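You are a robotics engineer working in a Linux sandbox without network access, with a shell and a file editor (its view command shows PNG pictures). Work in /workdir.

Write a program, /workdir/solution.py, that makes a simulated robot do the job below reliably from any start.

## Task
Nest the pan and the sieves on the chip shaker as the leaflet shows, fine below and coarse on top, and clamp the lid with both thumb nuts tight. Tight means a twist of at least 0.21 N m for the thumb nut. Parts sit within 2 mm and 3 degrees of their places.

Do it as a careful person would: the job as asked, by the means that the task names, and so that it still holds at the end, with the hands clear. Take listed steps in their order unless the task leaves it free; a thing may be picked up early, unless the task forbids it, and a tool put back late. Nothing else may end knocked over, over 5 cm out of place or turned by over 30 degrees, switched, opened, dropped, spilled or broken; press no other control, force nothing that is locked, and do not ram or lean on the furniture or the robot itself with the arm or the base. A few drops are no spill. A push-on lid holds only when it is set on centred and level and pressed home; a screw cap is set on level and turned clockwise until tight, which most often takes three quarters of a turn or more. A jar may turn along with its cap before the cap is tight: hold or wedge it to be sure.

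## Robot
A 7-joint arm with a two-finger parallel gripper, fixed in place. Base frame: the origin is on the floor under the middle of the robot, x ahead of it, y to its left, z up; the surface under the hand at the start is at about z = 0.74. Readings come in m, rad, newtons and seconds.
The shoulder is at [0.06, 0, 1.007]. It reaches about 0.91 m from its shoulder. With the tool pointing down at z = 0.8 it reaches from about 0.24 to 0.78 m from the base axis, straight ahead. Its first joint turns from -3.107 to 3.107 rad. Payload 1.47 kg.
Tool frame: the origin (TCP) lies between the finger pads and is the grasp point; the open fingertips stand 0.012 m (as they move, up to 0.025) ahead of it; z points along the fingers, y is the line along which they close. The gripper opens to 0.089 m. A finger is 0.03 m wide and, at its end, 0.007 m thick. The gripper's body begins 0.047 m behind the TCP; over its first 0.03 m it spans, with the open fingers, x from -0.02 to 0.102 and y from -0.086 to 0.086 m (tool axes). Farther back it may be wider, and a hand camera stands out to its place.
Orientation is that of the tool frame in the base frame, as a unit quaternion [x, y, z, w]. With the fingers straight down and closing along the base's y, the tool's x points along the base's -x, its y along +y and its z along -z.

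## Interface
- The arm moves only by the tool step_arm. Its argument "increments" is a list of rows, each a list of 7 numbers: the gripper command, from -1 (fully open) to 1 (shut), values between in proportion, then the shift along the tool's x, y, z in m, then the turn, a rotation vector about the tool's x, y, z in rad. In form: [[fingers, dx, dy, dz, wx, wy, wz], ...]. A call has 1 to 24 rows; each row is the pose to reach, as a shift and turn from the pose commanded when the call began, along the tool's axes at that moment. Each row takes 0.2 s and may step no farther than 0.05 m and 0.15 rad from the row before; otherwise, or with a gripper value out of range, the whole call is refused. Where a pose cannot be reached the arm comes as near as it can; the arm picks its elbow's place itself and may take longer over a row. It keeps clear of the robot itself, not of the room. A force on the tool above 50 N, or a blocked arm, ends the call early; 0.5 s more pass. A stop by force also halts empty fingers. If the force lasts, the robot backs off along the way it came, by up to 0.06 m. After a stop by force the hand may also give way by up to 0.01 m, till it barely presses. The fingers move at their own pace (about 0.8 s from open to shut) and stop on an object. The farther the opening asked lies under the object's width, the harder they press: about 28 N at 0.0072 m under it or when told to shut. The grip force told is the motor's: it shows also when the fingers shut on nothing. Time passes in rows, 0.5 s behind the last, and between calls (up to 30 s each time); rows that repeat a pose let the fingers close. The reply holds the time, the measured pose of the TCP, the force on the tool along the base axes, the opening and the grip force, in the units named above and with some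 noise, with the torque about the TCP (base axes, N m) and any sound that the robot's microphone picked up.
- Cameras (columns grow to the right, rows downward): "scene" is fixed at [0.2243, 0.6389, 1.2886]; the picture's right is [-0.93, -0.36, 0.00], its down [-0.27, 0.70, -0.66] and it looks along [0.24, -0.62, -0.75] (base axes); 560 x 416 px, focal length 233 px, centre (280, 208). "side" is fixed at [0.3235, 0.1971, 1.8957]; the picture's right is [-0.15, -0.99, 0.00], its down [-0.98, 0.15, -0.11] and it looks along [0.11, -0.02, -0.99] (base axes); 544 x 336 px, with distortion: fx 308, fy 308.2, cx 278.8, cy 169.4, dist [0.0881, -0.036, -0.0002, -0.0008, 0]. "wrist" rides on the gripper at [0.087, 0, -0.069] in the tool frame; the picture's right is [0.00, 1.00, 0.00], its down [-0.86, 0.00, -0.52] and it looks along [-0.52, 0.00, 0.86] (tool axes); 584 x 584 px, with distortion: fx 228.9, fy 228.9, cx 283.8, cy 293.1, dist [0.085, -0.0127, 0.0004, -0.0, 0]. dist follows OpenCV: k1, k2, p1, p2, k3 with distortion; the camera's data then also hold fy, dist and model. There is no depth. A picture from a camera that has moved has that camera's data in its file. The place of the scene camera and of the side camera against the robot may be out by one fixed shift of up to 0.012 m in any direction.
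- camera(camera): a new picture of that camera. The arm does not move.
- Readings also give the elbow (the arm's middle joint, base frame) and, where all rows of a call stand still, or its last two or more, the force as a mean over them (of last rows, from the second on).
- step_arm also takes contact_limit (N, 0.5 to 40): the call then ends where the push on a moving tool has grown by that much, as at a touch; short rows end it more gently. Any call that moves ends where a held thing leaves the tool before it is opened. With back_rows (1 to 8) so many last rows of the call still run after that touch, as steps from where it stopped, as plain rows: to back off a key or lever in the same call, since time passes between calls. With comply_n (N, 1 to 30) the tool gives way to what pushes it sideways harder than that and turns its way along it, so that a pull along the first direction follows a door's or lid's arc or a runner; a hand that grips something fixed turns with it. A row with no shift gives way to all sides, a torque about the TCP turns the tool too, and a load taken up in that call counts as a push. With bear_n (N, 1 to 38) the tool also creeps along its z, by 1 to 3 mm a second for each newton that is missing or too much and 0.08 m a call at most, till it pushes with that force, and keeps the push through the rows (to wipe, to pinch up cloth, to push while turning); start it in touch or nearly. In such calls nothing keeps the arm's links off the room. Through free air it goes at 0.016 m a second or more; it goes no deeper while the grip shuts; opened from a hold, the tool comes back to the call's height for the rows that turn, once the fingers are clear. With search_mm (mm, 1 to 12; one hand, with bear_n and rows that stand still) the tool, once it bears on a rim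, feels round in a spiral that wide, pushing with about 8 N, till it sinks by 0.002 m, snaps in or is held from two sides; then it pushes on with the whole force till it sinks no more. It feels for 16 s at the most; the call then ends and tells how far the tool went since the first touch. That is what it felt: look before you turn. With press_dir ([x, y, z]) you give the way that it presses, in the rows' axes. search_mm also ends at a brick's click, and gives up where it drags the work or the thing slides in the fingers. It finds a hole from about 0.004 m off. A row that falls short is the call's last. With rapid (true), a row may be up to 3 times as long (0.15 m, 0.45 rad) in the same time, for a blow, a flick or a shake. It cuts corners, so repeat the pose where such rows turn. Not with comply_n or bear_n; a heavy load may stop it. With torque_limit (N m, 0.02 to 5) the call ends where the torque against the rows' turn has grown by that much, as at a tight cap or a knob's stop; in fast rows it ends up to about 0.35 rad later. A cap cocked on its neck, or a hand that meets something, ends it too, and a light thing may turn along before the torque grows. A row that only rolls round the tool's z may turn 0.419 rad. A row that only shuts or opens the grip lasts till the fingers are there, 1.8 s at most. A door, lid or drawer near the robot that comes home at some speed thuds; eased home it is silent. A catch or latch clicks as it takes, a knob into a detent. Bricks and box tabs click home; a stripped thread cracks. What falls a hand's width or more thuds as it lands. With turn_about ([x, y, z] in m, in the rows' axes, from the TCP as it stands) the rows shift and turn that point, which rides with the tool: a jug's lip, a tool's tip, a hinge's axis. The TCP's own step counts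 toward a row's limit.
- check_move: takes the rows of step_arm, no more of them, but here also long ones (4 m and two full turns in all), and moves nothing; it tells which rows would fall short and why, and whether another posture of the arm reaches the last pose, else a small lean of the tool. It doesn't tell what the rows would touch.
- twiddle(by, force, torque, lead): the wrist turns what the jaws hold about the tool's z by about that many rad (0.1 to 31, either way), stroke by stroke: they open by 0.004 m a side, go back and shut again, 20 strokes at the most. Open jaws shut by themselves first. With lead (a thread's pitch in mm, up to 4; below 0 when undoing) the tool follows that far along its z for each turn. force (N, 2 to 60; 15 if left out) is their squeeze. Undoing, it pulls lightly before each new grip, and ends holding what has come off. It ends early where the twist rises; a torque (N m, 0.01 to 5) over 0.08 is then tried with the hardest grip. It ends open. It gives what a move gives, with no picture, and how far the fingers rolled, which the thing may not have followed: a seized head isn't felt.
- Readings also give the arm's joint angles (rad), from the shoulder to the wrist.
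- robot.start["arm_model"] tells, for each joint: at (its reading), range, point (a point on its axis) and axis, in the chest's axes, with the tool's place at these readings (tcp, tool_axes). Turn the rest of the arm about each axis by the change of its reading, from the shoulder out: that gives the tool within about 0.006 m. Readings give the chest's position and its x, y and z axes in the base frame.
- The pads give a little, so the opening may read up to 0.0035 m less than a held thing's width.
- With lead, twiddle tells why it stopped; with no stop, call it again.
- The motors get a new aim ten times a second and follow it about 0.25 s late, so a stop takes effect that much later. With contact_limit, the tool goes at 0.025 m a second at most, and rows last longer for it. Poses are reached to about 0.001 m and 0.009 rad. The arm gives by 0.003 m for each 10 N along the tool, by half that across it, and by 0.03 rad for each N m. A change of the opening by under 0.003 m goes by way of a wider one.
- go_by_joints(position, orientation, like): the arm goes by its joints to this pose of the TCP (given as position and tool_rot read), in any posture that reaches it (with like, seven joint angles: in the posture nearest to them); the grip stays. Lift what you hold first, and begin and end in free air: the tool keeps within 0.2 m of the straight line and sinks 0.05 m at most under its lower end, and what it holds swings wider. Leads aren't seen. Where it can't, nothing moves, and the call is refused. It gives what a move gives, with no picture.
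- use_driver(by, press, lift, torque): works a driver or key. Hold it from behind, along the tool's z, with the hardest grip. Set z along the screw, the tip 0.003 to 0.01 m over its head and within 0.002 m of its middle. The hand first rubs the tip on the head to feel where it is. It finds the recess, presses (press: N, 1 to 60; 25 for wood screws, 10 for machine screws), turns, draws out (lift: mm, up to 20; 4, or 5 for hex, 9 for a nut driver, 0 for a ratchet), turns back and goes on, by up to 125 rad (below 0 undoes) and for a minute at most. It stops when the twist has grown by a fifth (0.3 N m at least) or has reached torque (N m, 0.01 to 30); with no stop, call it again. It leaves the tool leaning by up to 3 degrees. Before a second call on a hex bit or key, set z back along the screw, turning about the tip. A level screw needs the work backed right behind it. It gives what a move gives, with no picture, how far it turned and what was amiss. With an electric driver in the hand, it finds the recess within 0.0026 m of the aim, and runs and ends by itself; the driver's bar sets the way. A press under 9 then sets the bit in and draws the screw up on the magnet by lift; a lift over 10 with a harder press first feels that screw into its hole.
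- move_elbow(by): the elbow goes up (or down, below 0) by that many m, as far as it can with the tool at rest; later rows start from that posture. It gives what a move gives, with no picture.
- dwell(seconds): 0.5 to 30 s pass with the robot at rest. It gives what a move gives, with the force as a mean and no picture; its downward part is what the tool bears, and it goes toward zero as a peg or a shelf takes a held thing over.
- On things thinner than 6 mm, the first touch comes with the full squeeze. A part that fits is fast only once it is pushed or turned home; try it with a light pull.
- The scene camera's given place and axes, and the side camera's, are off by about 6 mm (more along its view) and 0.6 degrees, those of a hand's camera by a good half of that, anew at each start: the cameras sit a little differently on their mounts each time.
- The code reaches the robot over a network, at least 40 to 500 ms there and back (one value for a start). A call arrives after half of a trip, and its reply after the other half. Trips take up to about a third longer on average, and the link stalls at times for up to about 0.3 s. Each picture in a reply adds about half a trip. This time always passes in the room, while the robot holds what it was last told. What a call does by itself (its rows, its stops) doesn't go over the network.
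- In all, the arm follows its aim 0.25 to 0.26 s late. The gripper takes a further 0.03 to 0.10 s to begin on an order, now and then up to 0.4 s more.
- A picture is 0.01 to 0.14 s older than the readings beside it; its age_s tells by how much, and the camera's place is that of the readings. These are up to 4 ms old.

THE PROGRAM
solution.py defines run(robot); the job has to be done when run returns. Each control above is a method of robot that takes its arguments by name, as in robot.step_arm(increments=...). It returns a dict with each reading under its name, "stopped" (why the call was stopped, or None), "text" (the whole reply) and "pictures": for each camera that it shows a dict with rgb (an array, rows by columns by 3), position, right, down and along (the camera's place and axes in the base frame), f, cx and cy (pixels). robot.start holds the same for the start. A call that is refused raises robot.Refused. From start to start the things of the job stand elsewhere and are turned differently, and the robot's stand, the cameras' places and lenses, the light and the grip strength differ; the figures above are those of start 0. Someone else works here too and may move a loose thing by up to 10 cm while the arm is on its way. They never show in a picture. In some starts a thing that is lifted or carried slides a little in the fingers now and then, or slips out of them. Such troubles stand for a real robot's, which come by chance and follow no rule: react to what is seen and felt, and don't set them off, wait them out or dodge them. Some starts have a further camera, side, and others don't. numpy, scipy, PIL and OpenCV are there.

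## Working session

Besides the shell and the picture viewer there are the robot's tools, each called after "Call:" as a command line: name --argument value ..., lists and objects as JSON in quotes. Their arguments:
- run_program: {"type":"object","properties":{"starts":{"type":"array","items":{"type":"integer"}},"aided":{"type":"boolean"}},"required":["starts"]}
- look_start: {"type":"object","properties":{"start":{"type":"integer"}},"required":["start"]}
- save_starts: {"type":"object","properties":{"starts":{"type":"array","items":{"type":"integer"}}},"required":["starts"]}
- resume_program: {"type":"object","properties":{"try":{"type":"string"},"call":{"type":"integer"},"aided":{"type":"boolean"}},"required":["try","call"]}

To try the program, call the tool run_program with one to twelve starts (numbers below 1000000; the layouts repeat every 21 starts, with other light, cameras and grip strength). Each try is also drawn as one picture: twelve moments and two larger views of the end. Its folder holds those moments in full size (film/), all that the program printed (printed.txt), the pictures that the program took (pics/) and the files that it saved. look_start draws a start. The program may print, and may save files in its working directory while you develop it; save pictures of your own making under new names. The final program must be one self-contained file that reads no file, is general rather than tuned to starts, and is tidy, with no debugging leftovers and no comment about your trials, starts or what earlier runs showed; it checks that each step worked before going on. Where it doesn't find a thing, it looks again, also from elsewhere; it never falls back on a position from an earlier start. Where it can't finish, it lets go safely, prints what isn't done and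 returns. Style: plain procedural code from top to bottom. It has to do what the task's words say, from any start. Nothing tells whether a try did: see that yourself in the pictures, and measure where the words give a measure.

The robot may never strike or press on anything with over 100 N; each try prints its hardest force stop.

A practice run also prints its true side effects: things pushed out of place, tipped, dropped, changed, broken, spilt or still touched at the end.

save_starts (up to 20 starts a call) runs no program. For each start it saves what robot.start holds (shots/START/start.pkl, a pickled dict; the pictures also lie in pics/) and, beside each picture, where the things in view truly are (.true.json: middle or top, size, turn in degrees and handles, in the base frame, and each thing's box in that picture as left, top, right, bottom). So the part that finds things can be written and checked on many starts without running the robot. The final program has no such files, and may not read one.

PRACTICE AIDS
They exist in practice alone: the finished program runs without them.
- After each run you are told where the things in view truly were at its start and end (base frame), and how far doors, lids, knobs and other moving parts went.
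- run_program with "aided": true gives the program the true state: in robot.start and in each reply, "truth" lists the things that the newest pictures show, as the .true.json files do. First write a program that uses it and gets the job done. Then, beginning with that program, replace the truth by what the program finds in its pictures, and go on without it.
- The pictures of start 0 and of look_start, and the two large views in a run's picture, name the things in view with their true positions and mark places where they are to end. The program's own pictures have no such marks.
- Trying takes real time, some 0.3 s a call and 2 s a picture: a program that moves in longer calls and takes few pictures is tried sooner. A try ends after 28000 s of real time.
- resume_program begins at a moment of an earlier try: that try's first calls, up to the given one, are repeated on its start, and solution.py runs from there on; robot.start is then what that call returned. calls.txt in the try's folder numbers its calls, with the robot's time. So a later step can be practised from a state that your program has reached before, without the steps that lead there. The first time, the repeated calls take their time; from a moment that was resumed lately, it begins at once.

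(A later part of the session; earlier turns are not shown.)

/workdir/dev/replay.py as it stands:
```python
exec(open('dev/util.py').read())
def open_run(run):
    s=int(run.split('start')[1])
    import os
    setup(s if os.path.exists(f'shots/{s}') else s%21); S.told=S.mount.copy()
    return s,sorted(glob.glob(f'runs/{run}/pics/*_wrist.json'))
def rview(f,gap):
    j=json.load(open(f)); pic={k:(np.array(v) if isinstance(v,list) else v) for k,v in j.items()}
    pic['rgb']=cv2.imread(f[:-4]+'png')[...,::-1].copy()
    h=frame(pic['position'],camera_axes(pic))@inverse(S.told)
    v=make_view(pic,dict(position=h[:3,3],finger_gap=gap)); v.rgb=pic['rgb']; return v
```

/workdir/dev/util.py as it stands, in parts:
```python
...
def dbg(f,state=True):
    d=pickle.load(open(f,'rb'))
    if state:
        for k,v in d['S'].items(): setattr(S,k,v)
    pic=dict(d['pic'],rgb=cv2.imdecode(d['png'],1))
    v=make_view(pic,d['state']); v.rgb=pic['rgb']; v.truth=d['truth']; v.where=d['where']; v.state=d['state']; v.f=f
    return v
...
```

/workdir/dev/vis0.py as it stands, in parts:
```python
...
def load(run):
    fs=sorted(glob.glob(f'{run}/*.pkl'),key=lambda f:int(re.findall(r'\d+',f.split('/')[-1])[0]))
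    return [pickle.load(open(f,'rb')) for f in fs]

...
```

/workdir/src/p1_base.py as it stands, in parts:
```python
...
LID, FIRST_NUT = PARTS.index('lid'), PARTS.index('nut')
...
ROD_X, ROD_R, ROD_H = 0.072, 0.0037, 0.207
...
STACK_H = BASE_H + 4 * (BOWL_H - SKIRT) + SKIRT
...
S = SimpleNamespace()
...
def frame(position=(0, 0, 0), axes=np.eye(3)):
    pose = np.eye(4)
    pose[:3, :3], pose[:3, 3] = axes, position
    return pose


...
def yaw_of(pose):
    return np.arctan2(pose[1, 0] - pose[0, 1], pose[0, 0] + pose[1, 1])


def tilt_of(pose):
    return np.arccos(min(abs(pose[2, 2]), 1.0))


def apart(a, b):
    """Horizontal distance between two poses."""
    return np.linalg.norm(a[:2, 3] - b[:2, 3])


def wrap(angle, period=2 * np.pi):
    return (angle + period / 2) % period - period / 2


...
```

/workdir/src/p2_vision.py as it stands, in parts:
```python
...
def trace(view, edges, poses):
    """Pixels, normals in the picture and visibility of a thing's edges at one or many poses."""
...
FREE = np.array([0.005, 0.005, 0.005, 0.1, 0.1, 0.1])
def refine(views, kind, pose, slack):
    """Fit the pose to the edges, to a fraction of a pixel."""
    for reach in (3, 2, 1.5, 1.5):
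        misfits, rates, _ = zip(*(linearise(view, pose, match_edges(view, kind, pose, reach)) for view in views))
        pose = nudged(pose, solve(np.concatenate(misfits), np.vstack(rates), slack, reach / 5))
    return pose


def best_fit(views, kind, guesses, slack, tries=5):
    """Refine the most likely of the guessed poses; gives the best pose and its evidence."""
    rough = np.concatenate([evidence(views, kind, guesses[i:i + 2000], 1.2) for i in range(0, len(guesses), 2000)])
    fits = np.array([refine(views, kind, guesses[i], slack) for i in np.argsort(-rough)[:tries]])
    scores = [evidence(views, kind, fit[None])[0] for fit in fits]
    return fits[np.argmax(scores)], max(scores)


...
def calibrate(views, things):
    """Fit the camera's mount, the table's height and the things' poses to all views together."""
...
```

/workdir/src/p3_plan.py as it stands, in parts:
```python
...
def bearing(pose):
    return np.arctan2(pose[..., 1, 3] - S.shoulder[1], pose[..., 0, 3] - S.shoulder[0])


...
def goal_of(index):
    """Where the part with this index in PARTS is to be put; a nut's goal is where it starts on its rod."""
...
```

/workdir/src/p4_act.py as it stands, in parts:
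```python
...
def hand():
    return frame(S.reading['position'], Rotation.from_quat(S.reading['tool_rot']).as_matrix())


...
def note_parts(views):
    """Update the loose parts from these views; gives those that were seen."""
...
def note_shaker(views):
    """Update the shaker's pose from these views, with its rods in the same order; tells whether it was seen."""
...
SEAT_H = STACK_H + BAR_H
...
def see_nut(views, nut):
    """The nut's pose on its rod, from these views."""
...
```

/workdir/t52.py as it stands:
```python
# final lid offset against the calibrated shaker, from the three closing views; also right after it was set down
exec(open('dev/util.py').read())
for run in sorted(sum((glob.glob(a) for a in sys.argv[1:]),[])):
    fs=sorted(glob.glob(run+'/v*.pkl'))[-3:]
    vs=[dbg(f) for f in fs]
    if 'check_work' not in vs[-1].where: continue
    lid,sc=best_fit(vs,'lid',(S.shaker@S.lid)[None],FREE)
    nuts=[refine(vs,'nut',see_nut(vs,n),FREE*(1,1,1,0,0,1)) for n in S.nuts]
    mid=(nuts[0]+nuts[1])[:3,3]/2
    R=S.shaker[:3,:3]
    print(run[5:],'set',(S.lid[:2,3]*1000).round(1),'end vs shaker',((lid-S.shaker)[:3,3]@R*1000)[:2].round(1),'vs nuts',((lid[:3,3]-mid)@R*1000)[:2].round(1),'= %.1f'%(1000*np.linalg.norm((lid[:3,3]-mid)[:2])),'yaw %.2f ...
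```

View /tmp/a.png

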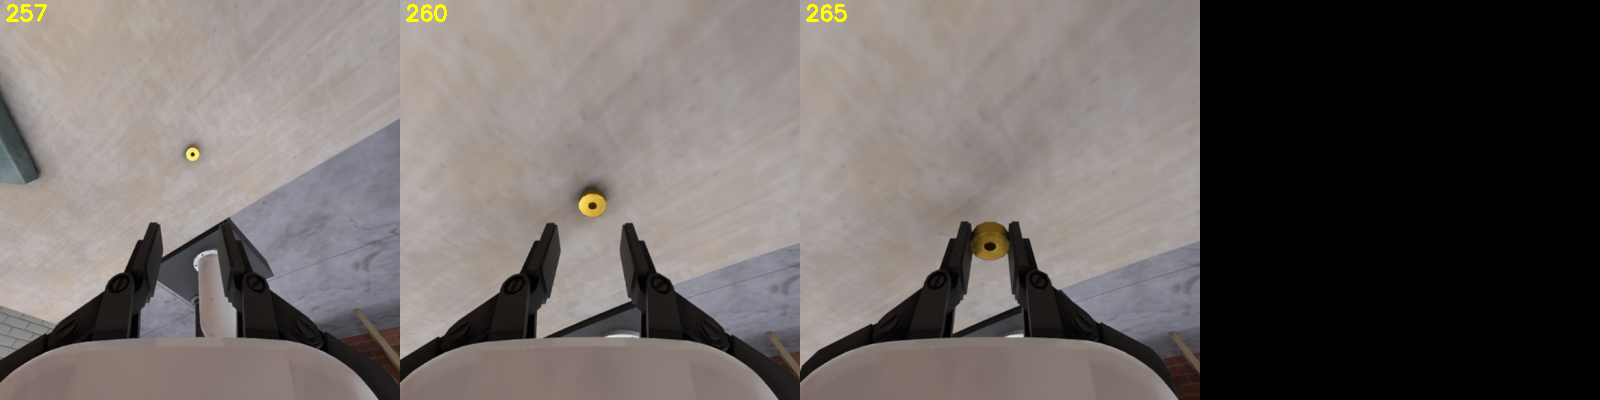

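```bash
cd /workdir; python3 - <<'E'
import glob,cv2,numpy as np,json
fs=sorted(glob.glob('runs/038_start126/pics/*_wrist.png'))
fs=[f for f in fs if 266<=int(f.split('/')[-1][:3])][:12]
ims=[]
for f in fs:
    im=cv2.imread(f); j=json.load(open(f[:-3]+'json'))
    print(f[-13:],np.round(j['position'],3),np.round(j['along'],2), [k for k in j])
    im=cv2.resize(im,(400,400),interpolation=cv2.INTER_AREA); cv2.putText(im,f[-13:-10],(5,20),0,0.7,(0,255,255),2); ims.append(im)
while len(ims)%4: ims.append(np.zeros_like(ims[0]))
cv2.imwrite('/tmp/a.png',np.vstack([np.hstack(ims[i:i+4]) for i in range(0,len(ims),4)]))
E
```

```text
271_wrist.png [0.689 0.147 1.155] [-0.33 -0.07 -0.94] ['position', 'right', 'down', 'along', 'f', 'cx', 'cy', 'fy', 'dist', 'model', 'age_s']
273_wrist.png [ 0.658 -0.033  1.1  ] [-0.5   0.11 -0.86] ['position', 'right', 'down', 'along', 'f', 'cx', 'cy', 'fy', 'dist', 'model', 'age_s']
276_wrist.png [ 0.518 -0.079  0.892] [ 0.33  0.4  -0.85] ['position', 'right', 'down', 'along', 'f', 'cx', 'cy', 'fy', 'dist', 'model', 'age_s']
281_wrist.png [ 0.516 -0.078  0.893] [ 0.35  0.38 -0.85] ['position', 'right', 'down', 'along', 'f', 'cx', 'cy', 'fy', 'dist', 'model', 'age_s']
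285_wrist.png [0.548 0.356 1.1  ] [-0.4  -0.33 -0.86] ['position', 'right', 'down', 'along', 'f', 'cx', 'cy', 'fy', 'dist', 'model', 'age_s']
291_wrist.png [0.548 0.356 1.1  ] [-0.4  -0.33 -0.86] ['position', 'right', 'down', 'along', 'f', 'cx', 'cy', 'fy', 'dist', 'model', 'age_s']
295_wrist.png [0.459 0.28  0.934] [ 0.38  0.31 -0.87] ['position', 'right', 'down', 'along', 'f', 'cx', 'cy', 'fy', 'dist', 'model', 'age_s']
301_wrist.png [0.458 0.284 0.932] [ 0.37  0.32 -0.87] ['position', 'right', 'down', 'along', 'f', 'cx', 'cy', 'fy', 'dist', 'model', 'age_s']
305_wrist.png [0.567 0.353 1.1  ] [-0.45 -0.26 -0.86] ['position', 'right', 'down', 'along', 'f', 'cx', 'cy', 'fy', 'dist', 'model', 'age_s']
308_wrist.png [0.365 0.469 1.214] [-0.11 -0.16 -0.98] ['position', 'right', 'down', 'along', 'f', 'cx', 'cy', 'fy', 'dist', 'model', 'age_s']
310_wrist.png [0.59  0.181 1.214] [-0.18 -0.06 -0.98] ['position', 'right', 'down', 'along', 'f', 'cx', 'cy', 'fy', 'dist', 'model', 'age_s']
312_wrist.png [ 0.59  -0.183  1.213] [-0.18  0.06 -0.98] ['position', 'right', 'down', 'along', 'f', 'cx', 'cy', 'fy', 'dist', 'model', 'age_s']
```

View /tmp/a.png

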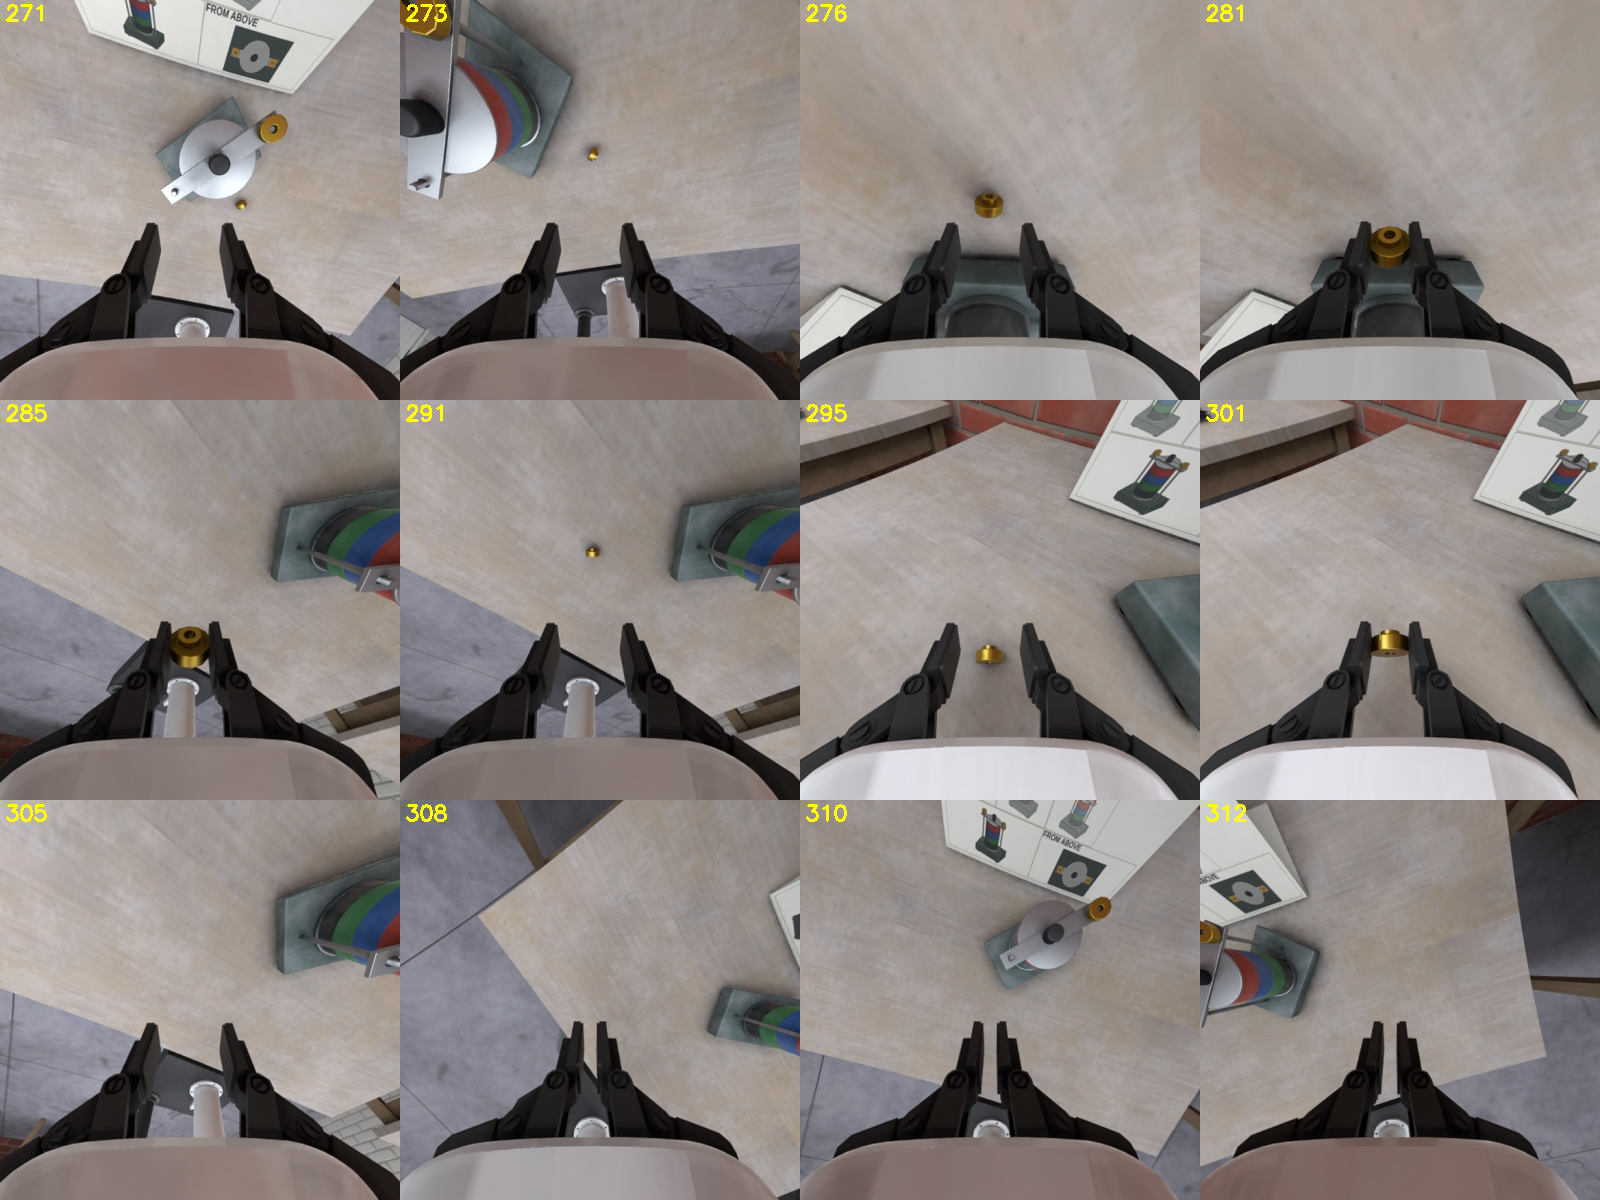

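```bash
cd /workdir; cp solution.py /workdir/dev/final_038.py; cp -r src src_bak_038; cat > solution.py <<'E'
def run(robot):
    s = robot.start
    print(s['text'][:900])
E
cat dev/debug.py | head -90; python3 scan.py 'runs/03[5-7]_*' | cut -c1-260
```

```text
# ======== practice-only tracing (not part of the final program)
import pickle as _pickle, time as _time, traceback as _tb, sys as _sys
np.set_printoptions(precision=4, suppress=True, linewidth=200)
_D = SimpleNamespace(seat={}, n=0, depth=0, calls=0, truth=None, out=open('trace.txt', 'w', buffering=1))
def _log(*a):
    print(f"{S.reading['t']:6.1f} #{_D.calls:<4d}" + ' ' * _D.depth, *a, file=_D.out)
def _fmt(v):
    if isinstance(v, np.ndarray) and v.shape == (4, 4):
        return f"<{v[0,3]:.4f} {v[1,3]:.4f} {v[2,3]:.4f} y{np.degrees(yaw_of(v if v[2,2]>0 else v@DOWN)):.1f} t{np.degrees(tilt_of(v)):.1f}{'' if v[2,2]>0 else ' v'}>"
    if isinstance(v, SimpleNamespace):
        return f"way({_fmt(v.final)} c{v.clear:.3f})" if hasattr(v, 'final') else f'view{getattr(v,"n","")}'
    if isinstance(v, (list, tuple)): return '[' + ', '.join(map(_fmt, v)) + ']'
    if isinstance(v, np.ndarray): return str(v) if v.size < 8 else f'arr{v.shape}'
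    if isinstance(v, (float, np.floating)): return f'{v:.4f}'
    return str(v)[:60]
def _trace(name, args=True, enter=True):
    if name not in globals(): return
    f = globals()[name]
    def g(*a, **k):
        if enter: _log('>', name, _fmt(a) if args else '')
        _D.depth += 1
        try: r = f(*a, **k)
        except BaseException as e:
            _D.depth -= 1; _log('!', name, repr(e)); raise
        _D.depth -= 1
        if r is not None or not enter: _log('<', name, '' if enter or not args else _fmt(a), '=', _fmt(r))
        return r
    globals()[name] = g
_command = command
def command(name, aim, **k):
    try: return _command(name, aim, **k)
    finally:
        _D.calls += 1
        r = S.reading
        if r['gripper_force'] > 5: _D.grip = r['gripper_force']
        extra = [l for l in r['text'].split('\n') if l.split(':')[0] not in ('t','position','tool_rot','ft_force','ft_torque','finger_gap','gripper_force','joint angles','elbow','chest position','chest axes',"joints allow a turn about the tool's z of",'stopped','truth') and not l.startswith('stopped')]
        _log(name[:4], len(k.get('increments', [])), {a: b for a, b in k.items() if a in ('contact_limit','torque_limit','search_mm','bear_n')} or '', _fmt(hand()), 'e', np.round((hand()-aim)[:3,3]*1000,1).tolist(), 'F', r['ft_force'], 'M', r['ft_torque'], 'g', r['finger_gap'], (r['stopped'] or '')[:50], ' | '.join(extra)[:250])
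def snapshot():
    r = S.robot.camera(camera='wrist'); _D.calls += 1
    pic = r['pictures']['wrist']
    state = {k: v for k, v in S.reading.items() if k not in ('pictures', 'truth')}
    jpg = cv2.imencode('.png', pic['rgb'])[1]
    _pickle.dump(dict(pic={k: v for k, v in pic.items() if k != 'rgb'}, png=jpg, state=state, truth=r.get('truth'),
                      S={k: v for k, v in vars(S).items() if k not in ('robot', 'reading')}, where=[f.name for f in _tb.extract_stack() if f.name not in ('g',)][-6:]), open(f'v{_D.n:03d}.pkl', 'wb'))
    view = make_view(pic, S.reading); view.n = _D.n; _D.n += 1
    tr = ''
    if r.get('truth'):
        old = _D.truth or {}
        for t in r['truth']:
            key = (t['name'], tuple(t['centre']), t['tilt'])
            if key not in old: tr += f" {t['name']}{t['centre']}y{t['yaw']}t{t['tilt']}"
            old[key] = 1
        _D.truth = old
    _log('look', view.n, tr)
    return view
for _n in ('survey','take_stock','locate','grasp','insert','bring','stack','set_down','fetch','start_nut','run_down','tighten','stroke','bring_closer','set_aside','fit_part','get_clear'): _trace(_n)
for _n in ('way_inward','best_fit','note_parts','choose_grip','calibrate','see_nut','turning_grip','see_on_stack','shaker_stays'): _trace(_n, args=_n in ('choose_grip',), enter=False)
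_find = find
def find(*a, **k):
    global best_fit
    keep, best_fit = best_fit, _best_fit_plain
    try: return _find(*a, **k)
    finally: best_fit = keep
_calibrate = calibrate
def calibrate(*a):
    global best_fit
    keep, best_fit = best_fit, _best_fit_plain
    try: return _calibrate(*a)
    finally:
        best_fit = keep; _log('mount', S.mount[:3, 3], 'table', S.table)
_see_load = see_load
def see_load(*a):
    r = _see_load(*a); _log('load', S.load[:3, 3], 'axis', S.load[:3,2], r); return r
_run = run
def run(robot):
    try: _run(robot)
    except Exception:
        print(_tb.format_exc()[-900:])
    print('end t', S.reading['t'], 'views', _D.n, 'cpu', round(_time.process_time()))
_trace('clamp'); _trace('plan', enter=False)
_tighten = tighten
def tighten(nut):
    r = _tighten(nut)
    if _D.truth is not None:
        T = [t for t in S.robot.camera(camera='wrist')['truth'] if t['name'] == 'thumb nut']; _D.calls += 1
        T.sort(key=lambda t: np.linalg.norm(np.array(t['centre'][:2]) - goal_of(5)[:2, 3]))
        _log('TRUE', [t['yaw'] for t in T], r, _D.grip)
    return r
035_start96 Fmax 13.2 #167bring | #23:0grasp Lost(), #56:0 probes 5, #167:search, #242:thud, #242:6bring Lost(), #266:search, #266:STOP
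036_start105 Fmax 5.3 #336stroke | #94:bring fit 0.45, #126:4 probes 5
036_start106 Fmax 4.9 #175stroke | #22:grasp fit 0.08, #22:0grasp Lost(), #97:2 probes 7
036_start107 Fmax 5.1 #386stroke | 
036_start108 Fmax 7.9 #283stroke | #125:4grasp Lost(), #149:4stack Lost(), #175:4 probes 5, #194:search, #194:STOP, #323:search, #323:STOP
036_start109 Fmax 6.0 #259stroke | #102:remeasure, #142:5grasp Lost(), #246:search, #246:STOP
036_start110 Fmax 5.9 #328stroke | #94:thud, #94:3bring Lost(), #120:3 probes 5
036_start111 Fmax 4.8 #322stroke | #16:bring_closer, #29:set_aside, #30:thud, #30:set_aside Lost(), #31:bring_closer, #42:set_aside, #48:fetch Lost(), #49:bring_closer, #63:set_aside, #144:3grasp Lost()
036_start112 Fmax 4.6 #350stroke | #82:2 probes 5
036_start113 Fmax 4.6 #125grasp | #112:4grasp Lost(), #125:STOP, #125:4grasp Lost(), #155:4 probes 5, #173:search, #173:STOP
036_start114 Fmax 4.6 #327stroke | #66:1 probes 7, #90:2 probes 5, #149:search, #149:STOP
037_start115 Fmax 8.7 #271bring | #271:search
037_start116 Fmax 7.5 #214stroke | 
037_start117 Fmax 5.4 #261stroke | 
037_start118 Fmax 10.3 #220bring | #73:bring fit 0.47, #220:search
037_start119 Fmax 7.3 #153stroke | #107:grasp fit 0.19, #107:4grasp Lost()
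037_start120 Fmax 7.0 #206stroke | #107:3 probes 6
037_start121 Fmax 5.8 #153stroke | 
037_start122 Fmax 5.9 #277stroke | #113:STOP, #113:4grasp Lost(), #233:search, #233:STOP
037_start123 Fmax 7.2 #242stroke | #69:0 probes 9, #94:1 probes 5, #120:2 probes 7, #147:3 probes 6, #157:4grasp Lost(), #198:search, #198:STOP
037_start124 Fmax 9.8 #175bring | #61:survey, #81:thud, #81:2grasp Lost(), #105:2 probes 5, #116:thud, #116:3grasp Lost(), #175:search, #245:6grasp Lost()
037_start125 Fmax 17.4 #224bring | #103:3 probes 5, #224:search
```

Call:
resume_program --try "038_start126" --call 261

```text
start 126: the program ran to its end; ended at 483 s after 0 calls; force stops 0; side effects: none; picture: runs/039_start126/film.png
truly, at the start (base frame, m): chip shaker middle [0.674, 0.108, 0.844], turned 137.0 degrees; catch pan middle [0.679, -0.118, 0.761], turned -83.0 degrees; fine sieve middle [0.409, 0.519, 0.761], turned 47.0 degrees; medium sieve middle [0.64, -0.309, 0.761], turned -22.0 degrees; coarse sieve middle [0.728, 0.378, 0.761], turned -45.0 degrees; clamp lid middle [0.53, 0.349, 0.755], turned -14.0 degrees; thumb nut middle [0.493, 0.047, 0.748], turned -170.0 degrees; thumb nut middle [0.385, -0.18, 0.748], turned -145.0 degrees
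truly, at the end (base frame, m): chip shaker middle [0.674, 0.108, 0.844], turned 137.0 degrees; catch pan middle [0.675, 0.108, 0.807], turned -141.0 degrees; fine sieve middle [0.674, 0.108, 0.841], turned -22.0 degrees; medium sieve middle [0.674, 0.108, 0.875], turned 11.0 degrees; coarse sieve middle [0.674, 0.108, 0.909], turned 2.0 degrees; clamp lid middle [0.675, 0.108, 0.945], turned -42.0 degrees; thumb nut middle [0.727, 0.059, 0.944], turned -65.0 degrees; thumb nut middle [0.498, 0.319, 0.748], turned 115.0 degrees
t: 483.0
position: [0.4726, 0.2943, 1.0289]
tool_rot: [0.814, 0.295, 0.47, -0.17]
ft_force: [-0.3, -1.0, 0.0]
ft_torque: [0.0, 0.0, 0.03]
finger_gap: 0.0002
gripper_force: 22.5
joint angles: [1.325, -0.316, -0.609, 2.691, 0.356, -0.37, -0.468]
elbow: [0.0776, -0.0534, 1.3008]
joints allow a turn about the tool's z of: [5.061, -4.887]
chest position: [0.0001, -0.0001, 1.0069]
chest axes: [[1.0, 0.0, 0.0], [0.0, 1.0, 0.0], [0.0, 0.0, 1.0]]
```

```bash
cd /workdir; cp dev/final_038.py solution.py; python3 t52.py 'runs/036_*' 'runs/037_*' 2>&1 | cut -c1-200; grep -n "fit_part \[4\]" -A70 runs/037_start117/trace.txt | grep -A28 "> bring" | cut -c1-210 | head -40
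```

```text
036_start105 set [-0.7 -0.8] end vs shaker [-0.3 -0.9] vs nuts [ 0.  -0.9] = 0.9 yaw 0.75 tilt 1.0 far 0.62
036_start106 set [0.5 0.3] end vs shaker [0.7 0.5] vs nuts [1.1 0.2] = 1.1 yaw 0.10 tilt 0.2 far 0.52
036_start107 set [ 0.3 -0.4] end vs shaker [ 0.5 -0.3] vs nuts [ 0.7 -0.3] = 0.8 yaw -0.17 tilt 0.7 far 0.55
036_start108 set [-0.8  0.2] end vs shaker [-1.   0.1] vs nuts [-0.9  0.1] = 0.9 yaw 0.48 tilt 0.2 far 0.68
036_start109 set [-0.4  0.7] end vs shaker [-0.6  0.9] vs nuts [-0.1  0.9] = 0.9 yaw -0.32 tilt 1.1 far 0.41
036_start110 set [-0.6 -0.5] end vs shaker [-0.7 -0.6] vs nuts [-0.5 -0.5] = 0.7 yaw -0.06 tilt 0.6 far 0.48
036_start111 set [-0.7 -0.2] end vs shaker [-0.  -0.2] vs nuts [ 0.1 -0.1] = 0.1 yaw 0.54 tilt 1.7 far 0.60
036_start112 set [-0.2 -0.1] end vs shaker [-0.1 -0.1] vs nuts [-0.  -0.5] = 0.5 yaw 0.17 tilt 1.3 far 0.60
036_start113 set [ 0.2 -0.1] end vs shaker [1.1 0. ] vs nuts [ 1.3 -0.1] = 1.3 yaw 0.11 tilt 1.2 far 0.52
036_start114 set [-0.3 -0.2] end vs shaker [ 0.  -0.6] vs nuts [ 0.1 -0.3] = 0.3 yaw -0.02 tilt 1.9 far 0.51
037_start115 set [0.6 0.4] end vs shaker [1.3 0.5] vs nuts [1.3 0.5] = 1.4 yaw 0.21 tilt 0.1 far 0.63
037_start116 set [-1.  -0.4] end vs shaker [-1.2 -0.4] vs nuts [-1.  -0.5] = 1.2 yaw -0.88 tilt 0.2 far 0.61
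037_start117 set [-0.9 -0.1] end vs shaker [-1.  0.] vs nuts [-0.9  0. ] = 0.9 yaw -0.75 tilt 1.2 far 0.54
037_start118 set [-0.9 -0. ] end vs shaker [-0.8  0. ] vs nuts [-0.7  0.1] = 0.7 yaw -0.35 tilt 0.2 far 0.44
037_start119 set [ 1.  -0.1] end vs shaker [1.  0.2] vs nuts [1.1 0.3] = 1.1 yaw -0.24 tilt 2.0 far 0.40
037_start120 set [1.1 0.2] end vs shaker [1.3 0.2] vs nuts [ 1.1 -0. ] = 1.1 yaw 0.36 tilt 0.7 far 0.62
037_start121 set [0.9 0.3] end vs shaker [0.9 0.2] vs nuts [0.9 0.3] = 1.0 yaw -0.31 tilt 1.6 far 0.63
037_start122 set [-1.1  0.4] end vs shaker [-1.2  0.5] vs nuts [-1.   0.4] = 1.1 yaw 0.16 tilt 1.7 far 0.51
037_start123 set [-0.9  1.1] end vs shaker [-0.7  1.2] vs nuts [-0.3  1. ] = 1.1 yaw -0.75 tilt 1.2 far 0.47
037_start124 set [-0.8  0. ] end vs shaker [-0.3 -0. ] vs nuts [-0.2 -0.1] = 0.2 yaw -0.49 tilt 0.2 far 0.44
037_start125 set [ 0.1 -0.1] end vs shaker [0.3 0. ] vs nuts [0.5 0.4] = 0.6 yaw 0.81 tilt 1.2 far 0.51
252- 195.9 #118    > bring [4]
253- 199.1 #119     go_b 0  <0.5526 -0.2244 1.0293 y-80.1 t1.1 v> e [0.3, -1.2, 0.3] F [-0.1, 0.7, -1.6] M [0.03, 0.01, -0.02] g 0.0257  
254- 199.1 #120     look 34 
255- 199.1 #120     < check_fit = [<0.5529 -0.2244 0.9933 y-169.6 t0.6>, 0.7501]
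256- 199.1 #120     load [ 0.0008 -0.0004  0.0359] axis [-0.0191 -0.0077 -0.9998] True
257- 199.1 #120      < best_fit  = [<0.5518 -0.2237 0.7390 y9.4 t0.0>, 0.7073]
258- 199.1 #120     < shaker_stays  = True
259- 199.1 #120    < bring  = <0.5519 -0.2234 0.9290 y-170.3 t0.0>
260- 199.1 #120    > insert [<0.5519 -0.2234 0.9290 y-170.3 t0.0>, 0.0140]
261- 200.8 #121     step 3  <0.5510 -0.2227 0.9916 y-80.8 t1.4 v> e [-0.2, 0.7, 0.6] F [-1.5, -0.2, -1.4] M [0.01, 0.02, 0.01] g 0.0257  
262- 200.8 #122     look 35 
263- 200.8 #122     < check_fit = [<0.5518 -0.2225 0.9557 y-170.2 t0.3>, 0.7556]
264- 200.8 #122     load [ 0.0008 -0.0005  0.0359] axis [-0.0201 -0.0097 -0.9998] True
265- 202.2 #123     step 2  <0.5510 -0.2239 0.9829 y-80.8 t1.4 v> e [0.0, -0.5, 1.0] F [0.1, -0.7, -1.8] M [-0.05, 0.01, -0.02] g 0.0257  
266- 205.4 #124     step 13 {'contact_limit': 3} <0.5508 -0.2240 0.9656 y-80.8 t1.2 v> e [-0.2, -0.6, 1.7] F [0.9, 0.2, 1.1] M [-0.07, 0.08, -0.01] g 0.0257  
267- 206.9 #125    step 2  <0.5507 -0.2240 0.9646 y-80.8 t1.2 v> e [-0.3, -0.6, 0.7] F [0.3, 0.7, 0.4] M [0.0, -0.02, -0.01] g 0.0481  mean force: [0.04, -0.1, 0.19]
268- 208.5 #126    step 5  <0.5499 -0.2228 1.0135 y-80.8 t1.2 v> e [-1.1, 0.6, -0.4] F [0.2, 0.8, -0.1] M [0.01, -0.01, 0.01] g 0.0472  
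269- 208.5 #127    look 36 
270- 208.5 #127     < check_fit = [<0.5509 -0.2236 0.9290 y-170.8 t1.0>, 0.7455]
271- 208.5 #127    < see_on_stack  = <0.5509 -0.2236 0.9290 y-170.8 t1.0>
272- 208.5 #127   < stack  = <0.5509 -0.2236 0.9290 y-170.8 t1.0>
273- 208.5 #127  < fit_part  = <0.5509 -0.2236 0.9290 y-170.8 t1.0>
274- 208.5 #127  > fit_part [5]
275- 208.5 #127   > fetch [nut, <0.6228 -0.2112 0.9425 y9.7 t0.0>, <0.6228 -0.2112 0.9425 y9.7 t0.0>]
276- 208.5 #127    > locate [nut, <0.6228 -0.2112 0.9425 y9.7 t0.0>, <0.6228 -0.2112 0.9425 y9.7 t0.0>]
277- 208.5 #127      < choose_grip [nut, <0.7007 -0.3033 0.7390 y2.3 t0.0>, <0.6228 -0.2112 0.9425 y9.7 t0.0>] = way(<0.7002 -0.3033 0.7692 y2.3 t5.7 v> c0.018)
278- 208.5 #127     < plan [nut, <0.7007 -0.3033 0.7390 y2.3 t0.0>, <0.6228 -0.2112 0.9425 y9.7 t0.0>] = way(<0.7002 -0.3033 0.7692 y2.3 t5.7 v> c0.018)
279- 210.2 #128     step 2  <0.5500 -0.2227 1.0281 y-80.8 t1.2 v> e [-1.0, 0.7, -0.9] F [-0.1, 0.2, -0.9] M [-0.01, -0.01, 0.0] g 0.0481  
280- 212.7 #129     go_b 0  <0.7002 -0.3035 1.0290 y2.4 t14.4 v> e [0.0, -0.2, -0.0] F [-0.4, -0.2, 0.7] M [0.0, -0.01, -0.03] g 0.0475  
```

```bash
cd /workdir; cat > t53.py <<'E'
# lid set-down: hand error and shift on release, in the tool's level axes
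exec(open('dev/util.py').read())
import re
P=r'<(\S+) (\S+) (\S+) y(\S+) t([\d.]+)'
rows=[]
for run in sorted(sum((glob.glob(a) for a in sys.argv[1:]),[])):
    fs=sorted(glob.glob(run+'/v*.pkl'))
    ds=[pickle.load(open(f,'rb')) for f in fs]
    k=[i for i,d in enumerate(ds) if 'stack' in d['where'] and 'insert' not in d['where'] and 'bring' not in d['where'] and d['S']['left'][0]=='lid']
    if not k: continue
    k=k[-1]
    L=open(run+'/trace.txt').read().split('\n')
    j=[i for i,l in enumerate(L) if re.search(r'look %d '%k,l)][0]
    v=dbg(fs[k]); load=S.load; goal=goal_of(LID)
    m=re.search(P,L[j-3]); p=np.array([float(m[i]) for i in(1,2,3)])
    m2=re.search(P,L[j-2]); p2=np.array([float(m2[i]) for i in(1,2,3)])
    F=re.search(r' F (\[.*?\])',L[j-3])[1]
    R=v.hand[:3,:3]
    pred=p+R@load[:3,3]
    m=re.search(P,L[j+1]); seen=np.array([float(m[i]) for i in(1,2,3)])
    vs=[dbg(f) for f in fs[-3:]]
    lid,sc=best_fit(vs,'lid',(S.shaker@S.lid)[None],FREE)
    T=lambda d:(d*(1,1,0)@R*1000)[:2].round(1)
    out=np.array([np.cos(bearing(goal)),np.sin(bearing(goal)),0])
    print(run[5:],'load',(load[:2,3]*1000).round(1),'ax',np.degrees(load[:2,2]).round(1),'tilt %.1f'%np.degrees(tilt_of(v.hand)),'pred-goal',T(pred-goal[:3,3]),'hand move',T(p2-p),'seen-pred',T(seen-pred),'end-seen',T(lid[:3,3]-seen),'end-goal',T(lid[:3,3]-goal[:3,3]),'out',T(out/1000),'F',(eval(F)@R).round(1))
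E
python3 t53.py 'runs/036_*' 'runs/037_*' 2>&1 | cut -c1-230
```

```text
036_start105 load [-0.   0.6] ax [-0.4  0.3] tilt 0.4 pred-goal [-0.4  0. ] hand move [0. 0.] seen-pred [-0.4 -0.7] end-seen [-0.1  0.4] end-goal [-0.9 -0.3] out [0.8 0.6] F [-0.2 -0.2 -1.2]
036_start106 load [-0.7  0.3] ax [-0.1  0.2] tilt 0.2 pred-goal [-0.3 -0.6] hand move [0. 0.] seen-pred [0.  0.1] end-seen [-0.2 -0.3] end-goal [-0.5 -0.7] out [ 0.2 -1. ] F [-0.2 -0.1  1.2]
036_start107 load [-0.5 -0.1] ax [-0.4  0.4] tilt 0.4 pred-goal [ 0.3 -0.3] hand move [0.  0.1] seen-pred [0. 0.] end-seen [-0.1 -0.2] end-goal [ 0.3 -0.5] out [ 0.6 -0.8] F [0.3 0.4 0.2]
036_start108 load [-4.7  0.4] ax [11.5  0.1] tilt 11.7 pred-goal [-0.  -0.1] hand move [-0.1 -0.2] seen-pred [-0.  -0.6] end-seen [-0.1 -0.3] end-goal [-0.1 -1. ] out [0.9 0.4] F [-0.9  0.6 -1. ]
036_start109 load [ 1.7 -0.6] ax [-0.8 -0.5] tilt 0.7 pred-goal [-0.6 -0.4] hand move [ 0.1 -0. ] seen-pred [-0.1  0.7] end-seen [-0.3  0.2] end-goal [-0.9  0.6] out [ 0.6 -0.8] F [-0.   0.6 -0. ]
036_start110 load [ 0.6 -0.6] ax [-1.8 -0.3] tilt 1.7 pred-goal [ 0.6 -0.2] hand move [0. 0.] seen-pred [-0.1  0.8] end-seen [0.2 0.1] end-goal [0.6 0.7] out [ 0.5 -0.8] F [-0.1 -0.  -1. ]
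036_start111 load [-0.5  0.2] ax [-1.1  0.4] tilt 1.0 pred-goal [-0.   0.3] hand move [-0.2 -0. ] seen-pred [-0.1 -1.1] end-seen [-0.   0.7] end-goal [-0.2 -0. ] out [0.9 0.5] F [-0.4  0.2 -1.1]
036_start112 load [-0.7 -0.1] ax [-0.4  0. ] tilt 0.3 pred-goal [-0.6  0.2] hand move [ 0.1 -0. ] seen-pred [ 0.7 -0. ] end-seen [-0.1 -0.1] end-goal [0.1 0.1] out [1.  0.1] F [-0.6 -0.2  1.6]
036_start113 load [-1.   0.6] ax [-0.7  0.6] tilt 0.8 pred-goal [ 0.  -0.3] hand move [0. 0.] seen-pred [0.2 0.1] end-seen [-0.2 -0.9] end-goal [ 0.  -1.1] out [ 0.9 -0.4] F [-0.7  0.7 -0.1]
036_start114 load [-0.2  0.6] ax [-1.   0.6] tilt 1.2 pred-goal [0.6 0.6] hand move [0.1 0.1] seen-pred [-0.4 -0.3] end-seen [ 0.4 -0.3] end-goal [ 0.6 -0. ] out [ 0.3 -0.9] F [-0.2  0.5 -0.5]
037_start115 load [-1.2  0.2] ax [0.  0.1] tilt 0.0 pred-goal [0.3 0.9] hand move [0. 0.] seen-pred [ 0.1 -0.4] end-seen [0.1 0.8] end-goal [0.4 1.3] out [0. 1.] F [-1.3  0.1  1.3]
037_start116 load [ 0.3 -0.8] ax [-0.1 -0.5] tilt 0.5 pred-goal [ 0.7 -0.2] hand move [-0.1 -0. ] seen-pred [-0.2  1.2] end-seen [0.  0.2] end-goal [0.5 1.2] out [ 0.4 -0.9] F [-0.2 -0.4  1.3]
037_start117 load [ 0.8 -0.5] ax [-1.2 -0.6] tilt 1.3 pred-goal [0.5 0.4] hand move [-0.   0.1] seen-pred [-0.4  0.5] end-seen [-0.1 -0. ] end-goal [-0.  1.] out [ 0.6 -0.8] F [-0.1 -0.9 -1.1]
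037_start118 load [ 1.5 -0.2] ax [-0.6 -0.3] tilt 0.8 pred-goal [-0.3  0.6] hand move [0. 0.] seen-pred [0.3 0.3] end-seen [-0.1 -0. ] end-goal [-0.   0.8] out [ 0.3 -1. ] F [-0.8  1.   0.3]
037_start119 load [-0.6 -0.5] ax [-0.3 -0.4] tilt 0.3 pred-goal [-0.2  0.4] hand move [0. 0.] seen-pred [0.  0.6] end-seen [0.4 0. ] end-goal [0.3 1. ] out [ 1. -0.] F [ 0.3 -0.3  0.3]
037_start120 load [0.3 0.6] ax [-0.4  0.7] tilt 0.4 pred-goal [-0.2 -0.7] hand move [0. 0.] seen-pred [-0.  -0.5] end-seen [ 0.1 -0.1] end-goal [-0.2 -1.3] out [ 0.4 -0.9] F [-1.1  0.   0.6]
037_start121 load [ 1.  -0.6] ax [-1.1 -0.6] tilt 1.3 pred-goal [0.2 0.4] hand move [0. 0.] seen-pred [0.1 0.4] end-seen [-0.1  0.1] end-goal [0.2 0.9] out [0.7 0.7] F [-0.3 -0.3  1.2]
037_start122 load [-1.5  0.3] ax [-0.6  0.6] tilt 0.9 pred-goal [ 0.4 -0.7] hand move [0.1 0. ] seen-pred [ 0.  -0.4] end-seen [ 0.  -0.1] end-goal [ 0.5 -1.2] out [ 1.  -0.1] F [-0.4 -0.1  2.2]
037_start123 load [-0.3 -0.7] ax [ 0.1 -0.7] tilt 0.7 pred-goal [-0.6 -0.5] hand move [-0.1  0.2] seen-pred [-0.5  1.3] end-seen [-0.1 -0.1] end-goal [-1.2  0.7] out [ 0.6 -0.8] F [ 0.2 -0.4  2.2]
037_start124 load [-1.3 -0.5] ax [-0.4 -0.5] tilt 0.5 pred-goal [ 0.3 -0.1] hand move [0. 0.] seen-pred [-0.3  1. ] end-seen [ 0.1 -0.5] end-goal [0.  0.3] out [ 0.3 -0.9] F [-1.3 -1.2 -0.6]
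037_start125 load [ 0.3 -0. ] ax [-0.7  0.1] tilt 0.7 pred-goal [-0.1  0.7] hand move [-0.1  0.1] seen-pred [ 0.  -0.6] end-seen [0.1 0.3] end-goal [0.  0.3] out [0.3 1. ] F [-0.1  0.2  2. ]
```

```bash
cd /workdir; cat > t54.py <<'E'
# final-build runs: the lid against the middle of the two nuts, from the closing views, with a mount fitted on the opening views
exec(open('dev/replay.py').read())
import re
TR={135:((0.559,0.118),-147),127:((0.483,0.293),46),128:((0.47,-0.367),175),129:((0.678,-0.291),101),130:((0.244,-0.366),152),131:((0.509,-0.169),-166),132:((0.623,-0.205),-80),133:((0.412,-0.489),-137),134:((0.383,-0.402),13)}
for s,(xy,yaw) in TR.items():
    run=f'038_start{s}'
    _,fs=open_run(run)
    j=json.load(open(fs[0]))
    first=[rview(f,0.01) for f in fs[1:8]]
    S.shaker=None; note_shaker(first[:4]); note_parts(first[:4])
    S.shaker,*poses=calibrate(first,[('shaker',S.shaker)]+S.loose)
    vs=[rview(f,0.044) for f in fs[-3:]]
    S.stack=STACK_H
    lid,sc=best_fit(vs,'lid',goal_of(LID)[None],FREE)
    nuts=[refine(vs,'nut',see_nut(vs,S.shaker@frame((x,0,SEAT_H))),FREE*(1,1,1,0,0,1)) for x in (ROD_X,-ROD_X)]
    mid=(nuts[0]+nuts[1])[:3,3]/2; R=S.shaker[:3,:3]
    print(s,S.shaker[:2,3],'score %.2f'%sc,'vs shaker',((lid-S.shaker)[:3,3]@R*1000)[:2].round(1),'%.1f'%(1000*apart(lid,S.shaker)),'vs nuts',((lid[:3,3]-mid)@R*1000)[:2].round(1),'= %.1f'%(1000*np.linalg.norm((lid[:3,3]-mid)[:2])),'yaw %.2f'%np.degrees(wrap(yaw_of(lid)-yaw_of(S.shaker),np.pi)))
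E
python3 t54.py 2>&1 | tail -12
cat > t55.py <<'E'
import re,glob,numpy as np
P=r'<(\S+) (\S+) (\S+) y(\S+) t([\d.]+)'
for f in sorted(glob.glob('runs/*/trace.txt')):
    L=open(f).read().split('\n'); kind=None; prev=None
    for i,l in enumerate(L):
        m=re.search(r'> grasp \[([\w ]+),',l)
        if m: kind=m[1]
        m=re.search(r' (step|go_b) .*?'+P+r'.* g (\S+)',l)
        if not m: continue
        g=float(m[7])
        if kind=='nut' and prev and 0.02<prev<0.034 and g<0.012:
            p=np.array([float(m[k]) for k in(2,3,4)])
            nxt=next((re.search(r'> grasp \[nut, '+P,x) for x in L[i:] if '> grasp [nut' in x),None)
            q=np.array([float(nxt[k]) for k in (1,2,3)]) if nxt else None
            print(f[5:-10],l.split()[1],m[1],'at',p.round(3),'next',None if q is None else (q.round(3).tolist(),'t'+nxt[5],'dist %.2f'%np.linalg.norm((p-q)[:2])))
        prev=g
E
python3 t55.py
```

```text
135 [0.5615 0.1175] score 0.59 vs shaker [ 0.5 -0.5] 0.7 vs nuts [ 0.6 -0.6] = 0.9 yaw -0.19
127 [0.4818 0.2945] score 0.63 vs shaker [0.2 0.2] 0.3 vs nuts [0.2 0.4] = 0.5 yaw 0.00
128 [ 0.4717 -0.3671] score 0.58 vs shaker [-0.   0.1] 0.2 vs nuts [-0.1 -0.3] = 0.3 yaw -0.44
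129 [ 0.6833 -0.2935] score 0.53 vs shaker [-1.3 -0.5] 1.4 vs nuts [-0.9  0.3] = 0.9 yaw -0.12
130 [ 0.2455 -0.3662] score 0.62 vs shaker [-0.6  0.4] 0.7 vs nuts [-0.6  0.2] = 0.6 yaw -0.06
131 [ 0.5087 -0.1668] score 0.60 vs shaker [-1.  -0.1] 1.0 vs nuts [-0.8 -0.2] = 0.8 yaw -0.31
132 [ 0.6254 -0.2053] score 0.58 vs shaker [-0.5  0.5] 0.7 vs nuts [0.1 0.4] = 0.4 yaw 0.33
133 [ 0.4128 -0.4878] score 0.64 vs shaker [ 0.6 -0.3] 0.7 vs nuts [ 0.7 -0.2] = 0.7 yaw 0.33
134 [ 0.3855 -0.4025] score 0.60 vs shaker [0.8 0.3] 0.9 vs nuts [1.  0.3] = 1.1 yaw -0.33
012_start5 #298 step at [ 0.436 -0.192  0.965] next None
012_start5 #372 step at [ 0.58  -0.146  0.966] next None
012_start6 #28 step at [ 0.768 -0.305  0.825] next ([0.424, -0.153, 0.739], 't0.0', 'dist 0.38')
014_start10 #199 step at [ 0.416 -0.24   0.826] next ([0.416, -0.242, 0.74], 't0.0', 'dist 0.00')
014_start10 #247 go_b at [ 0.553 -0.08   1.12 ] next ([0.474, 0.092, 0.74], 't0.0', 'dist 0.19')
016_start10 #152 step at [ 0.517 -0.319  1.03 ] next None
020_start6 #280 step at [ 0.425 -0.153  1.032] next ([0.423, -0.152, 0.74], 't0.0', 'dist 0.00')
025_start13 #215 step at [0.485 0.359 0.779] next ([0.583, -0.294, 0.738], 't0.0', 'dist 0.66')
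025_start13 #395 step at [ 0.382 -0.2    1.029] next ([0.248, -0.137, 0.754], 't0.0', 'dist 0.15')
025_start13 #413 go_b at [ 0.272 -0.15   1.034] next None
028_start45 #155 step at [ 0.407 -0.217  0.824] next ([0.406, -0.224, 0.737], 't0.0', 'dist 0.01')
029_start44 #180 step at [ 0.614 -0.311  0.824] next ([0.615, -0.31, 0.739], 't0.0', 'dist 0.00')
029_start45 #281 step at [ 0.454 -0.136  1.026] next ([0.451, -0.138, 0.739], 't0.0', 'dist 0.00')
029_start47 #216 step at [ 0.32  -0.406  0.989] next ([0.316, -0.405, 0.737], 't0.0', 'dist 0.00')
029_start54 #154 step at [ 0.7   -0.304  0.823] next ([0.703, -0.299, 0.739], 't0.0', 'dist 0.01')
029_start59 #133 step at [ 0.7   -0.062  0.988] next ([0.486, -0.185, 0.739], 't0.0', 'dist 0.25')
029_start59 #150 step at [ 0.487 -0.185  1.03 ] next ([0.488, -0.186, 0.739], 't0.0', 'dist 0.00')
029_start59 #163 step at [ 0.487 -0.186  1.027] next ([0.485, -0.184, 0.739], 't0.0', 'dist 0.00')
032_start72 #160 go_b at [0.61  0.054 1.032] next ([0.701, 0.023, 0.739], 't0.0', 'dist 0.10')
032_start77 #166 step at [ 0.419 -0.139  0.824] next ([0.42, -0.139, 0.74], 't0.0', 'dist 0.00')
032_start77 #261 step at [ 0.568 -0.127  1.01 ] next ([0.586, -0.031, 0.756], 't0.0', 'dist 0.10')
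032_start77 #297 step at [0.468 0.34  1.029] next ([0.424, 0.369, 0.74], 't0.0', 'dist 0.05')
032_start80 #171 step at [ 0.703 -0.064  1.002] next ([0.692, -0.155, 0.741], 't0.0', 'dist 0.09')
032_start81 #242 go_b at [ 0.33  -0.42   1.118] next ([0.302, -0.425, 0.754], 't0.0', 'dist 0.03')
032_start81 #259 step at [ 0.296 -0.41   1.027] next ([0.275, -0.44, 0.738], 't0.0', 'dist 0.04')
032_start81 #291 go_b at [0.329 0.422 1.118] next None
033_start20 #148 step at [0.736 0.115 0.98 ] next ([0.736, 0.119, 0.754], 't90.0', 'dist 0.00')
033_start20 #163 step at [ 0.61  -0.206  0.789] next ([0.575, -0.196, 0.74], 't0.0', 'dist 0.04')
033_start6 #214 step at [ 0.469 -0.404  1.03 ] next ([0.47, -0.406, 0.74], 't0.0', 'dist 0.00')
033_start6 #229 step at [ 0.471 -0.405  1.   ] next ([0.473, -0.404, 0.74], 't0.0', 'dist 0.00')
035_start96 #242 go_b at [ 0.517 -0.29   1.04 ] next ([0.573, -0.422, 0.739], 't0.0', 'dist 0.14')
036_start109 #142 step at [ 0.316 -0.559  0.822] next ([0.317, -0.557, 0.737], 't0.0', 'dist 0.00')
036_start111 #30 go_b at [ 0.465 -0.404  1.028] next ([0.461, -0.411, 0.753], 't90.0', 'dist 0.01')
```

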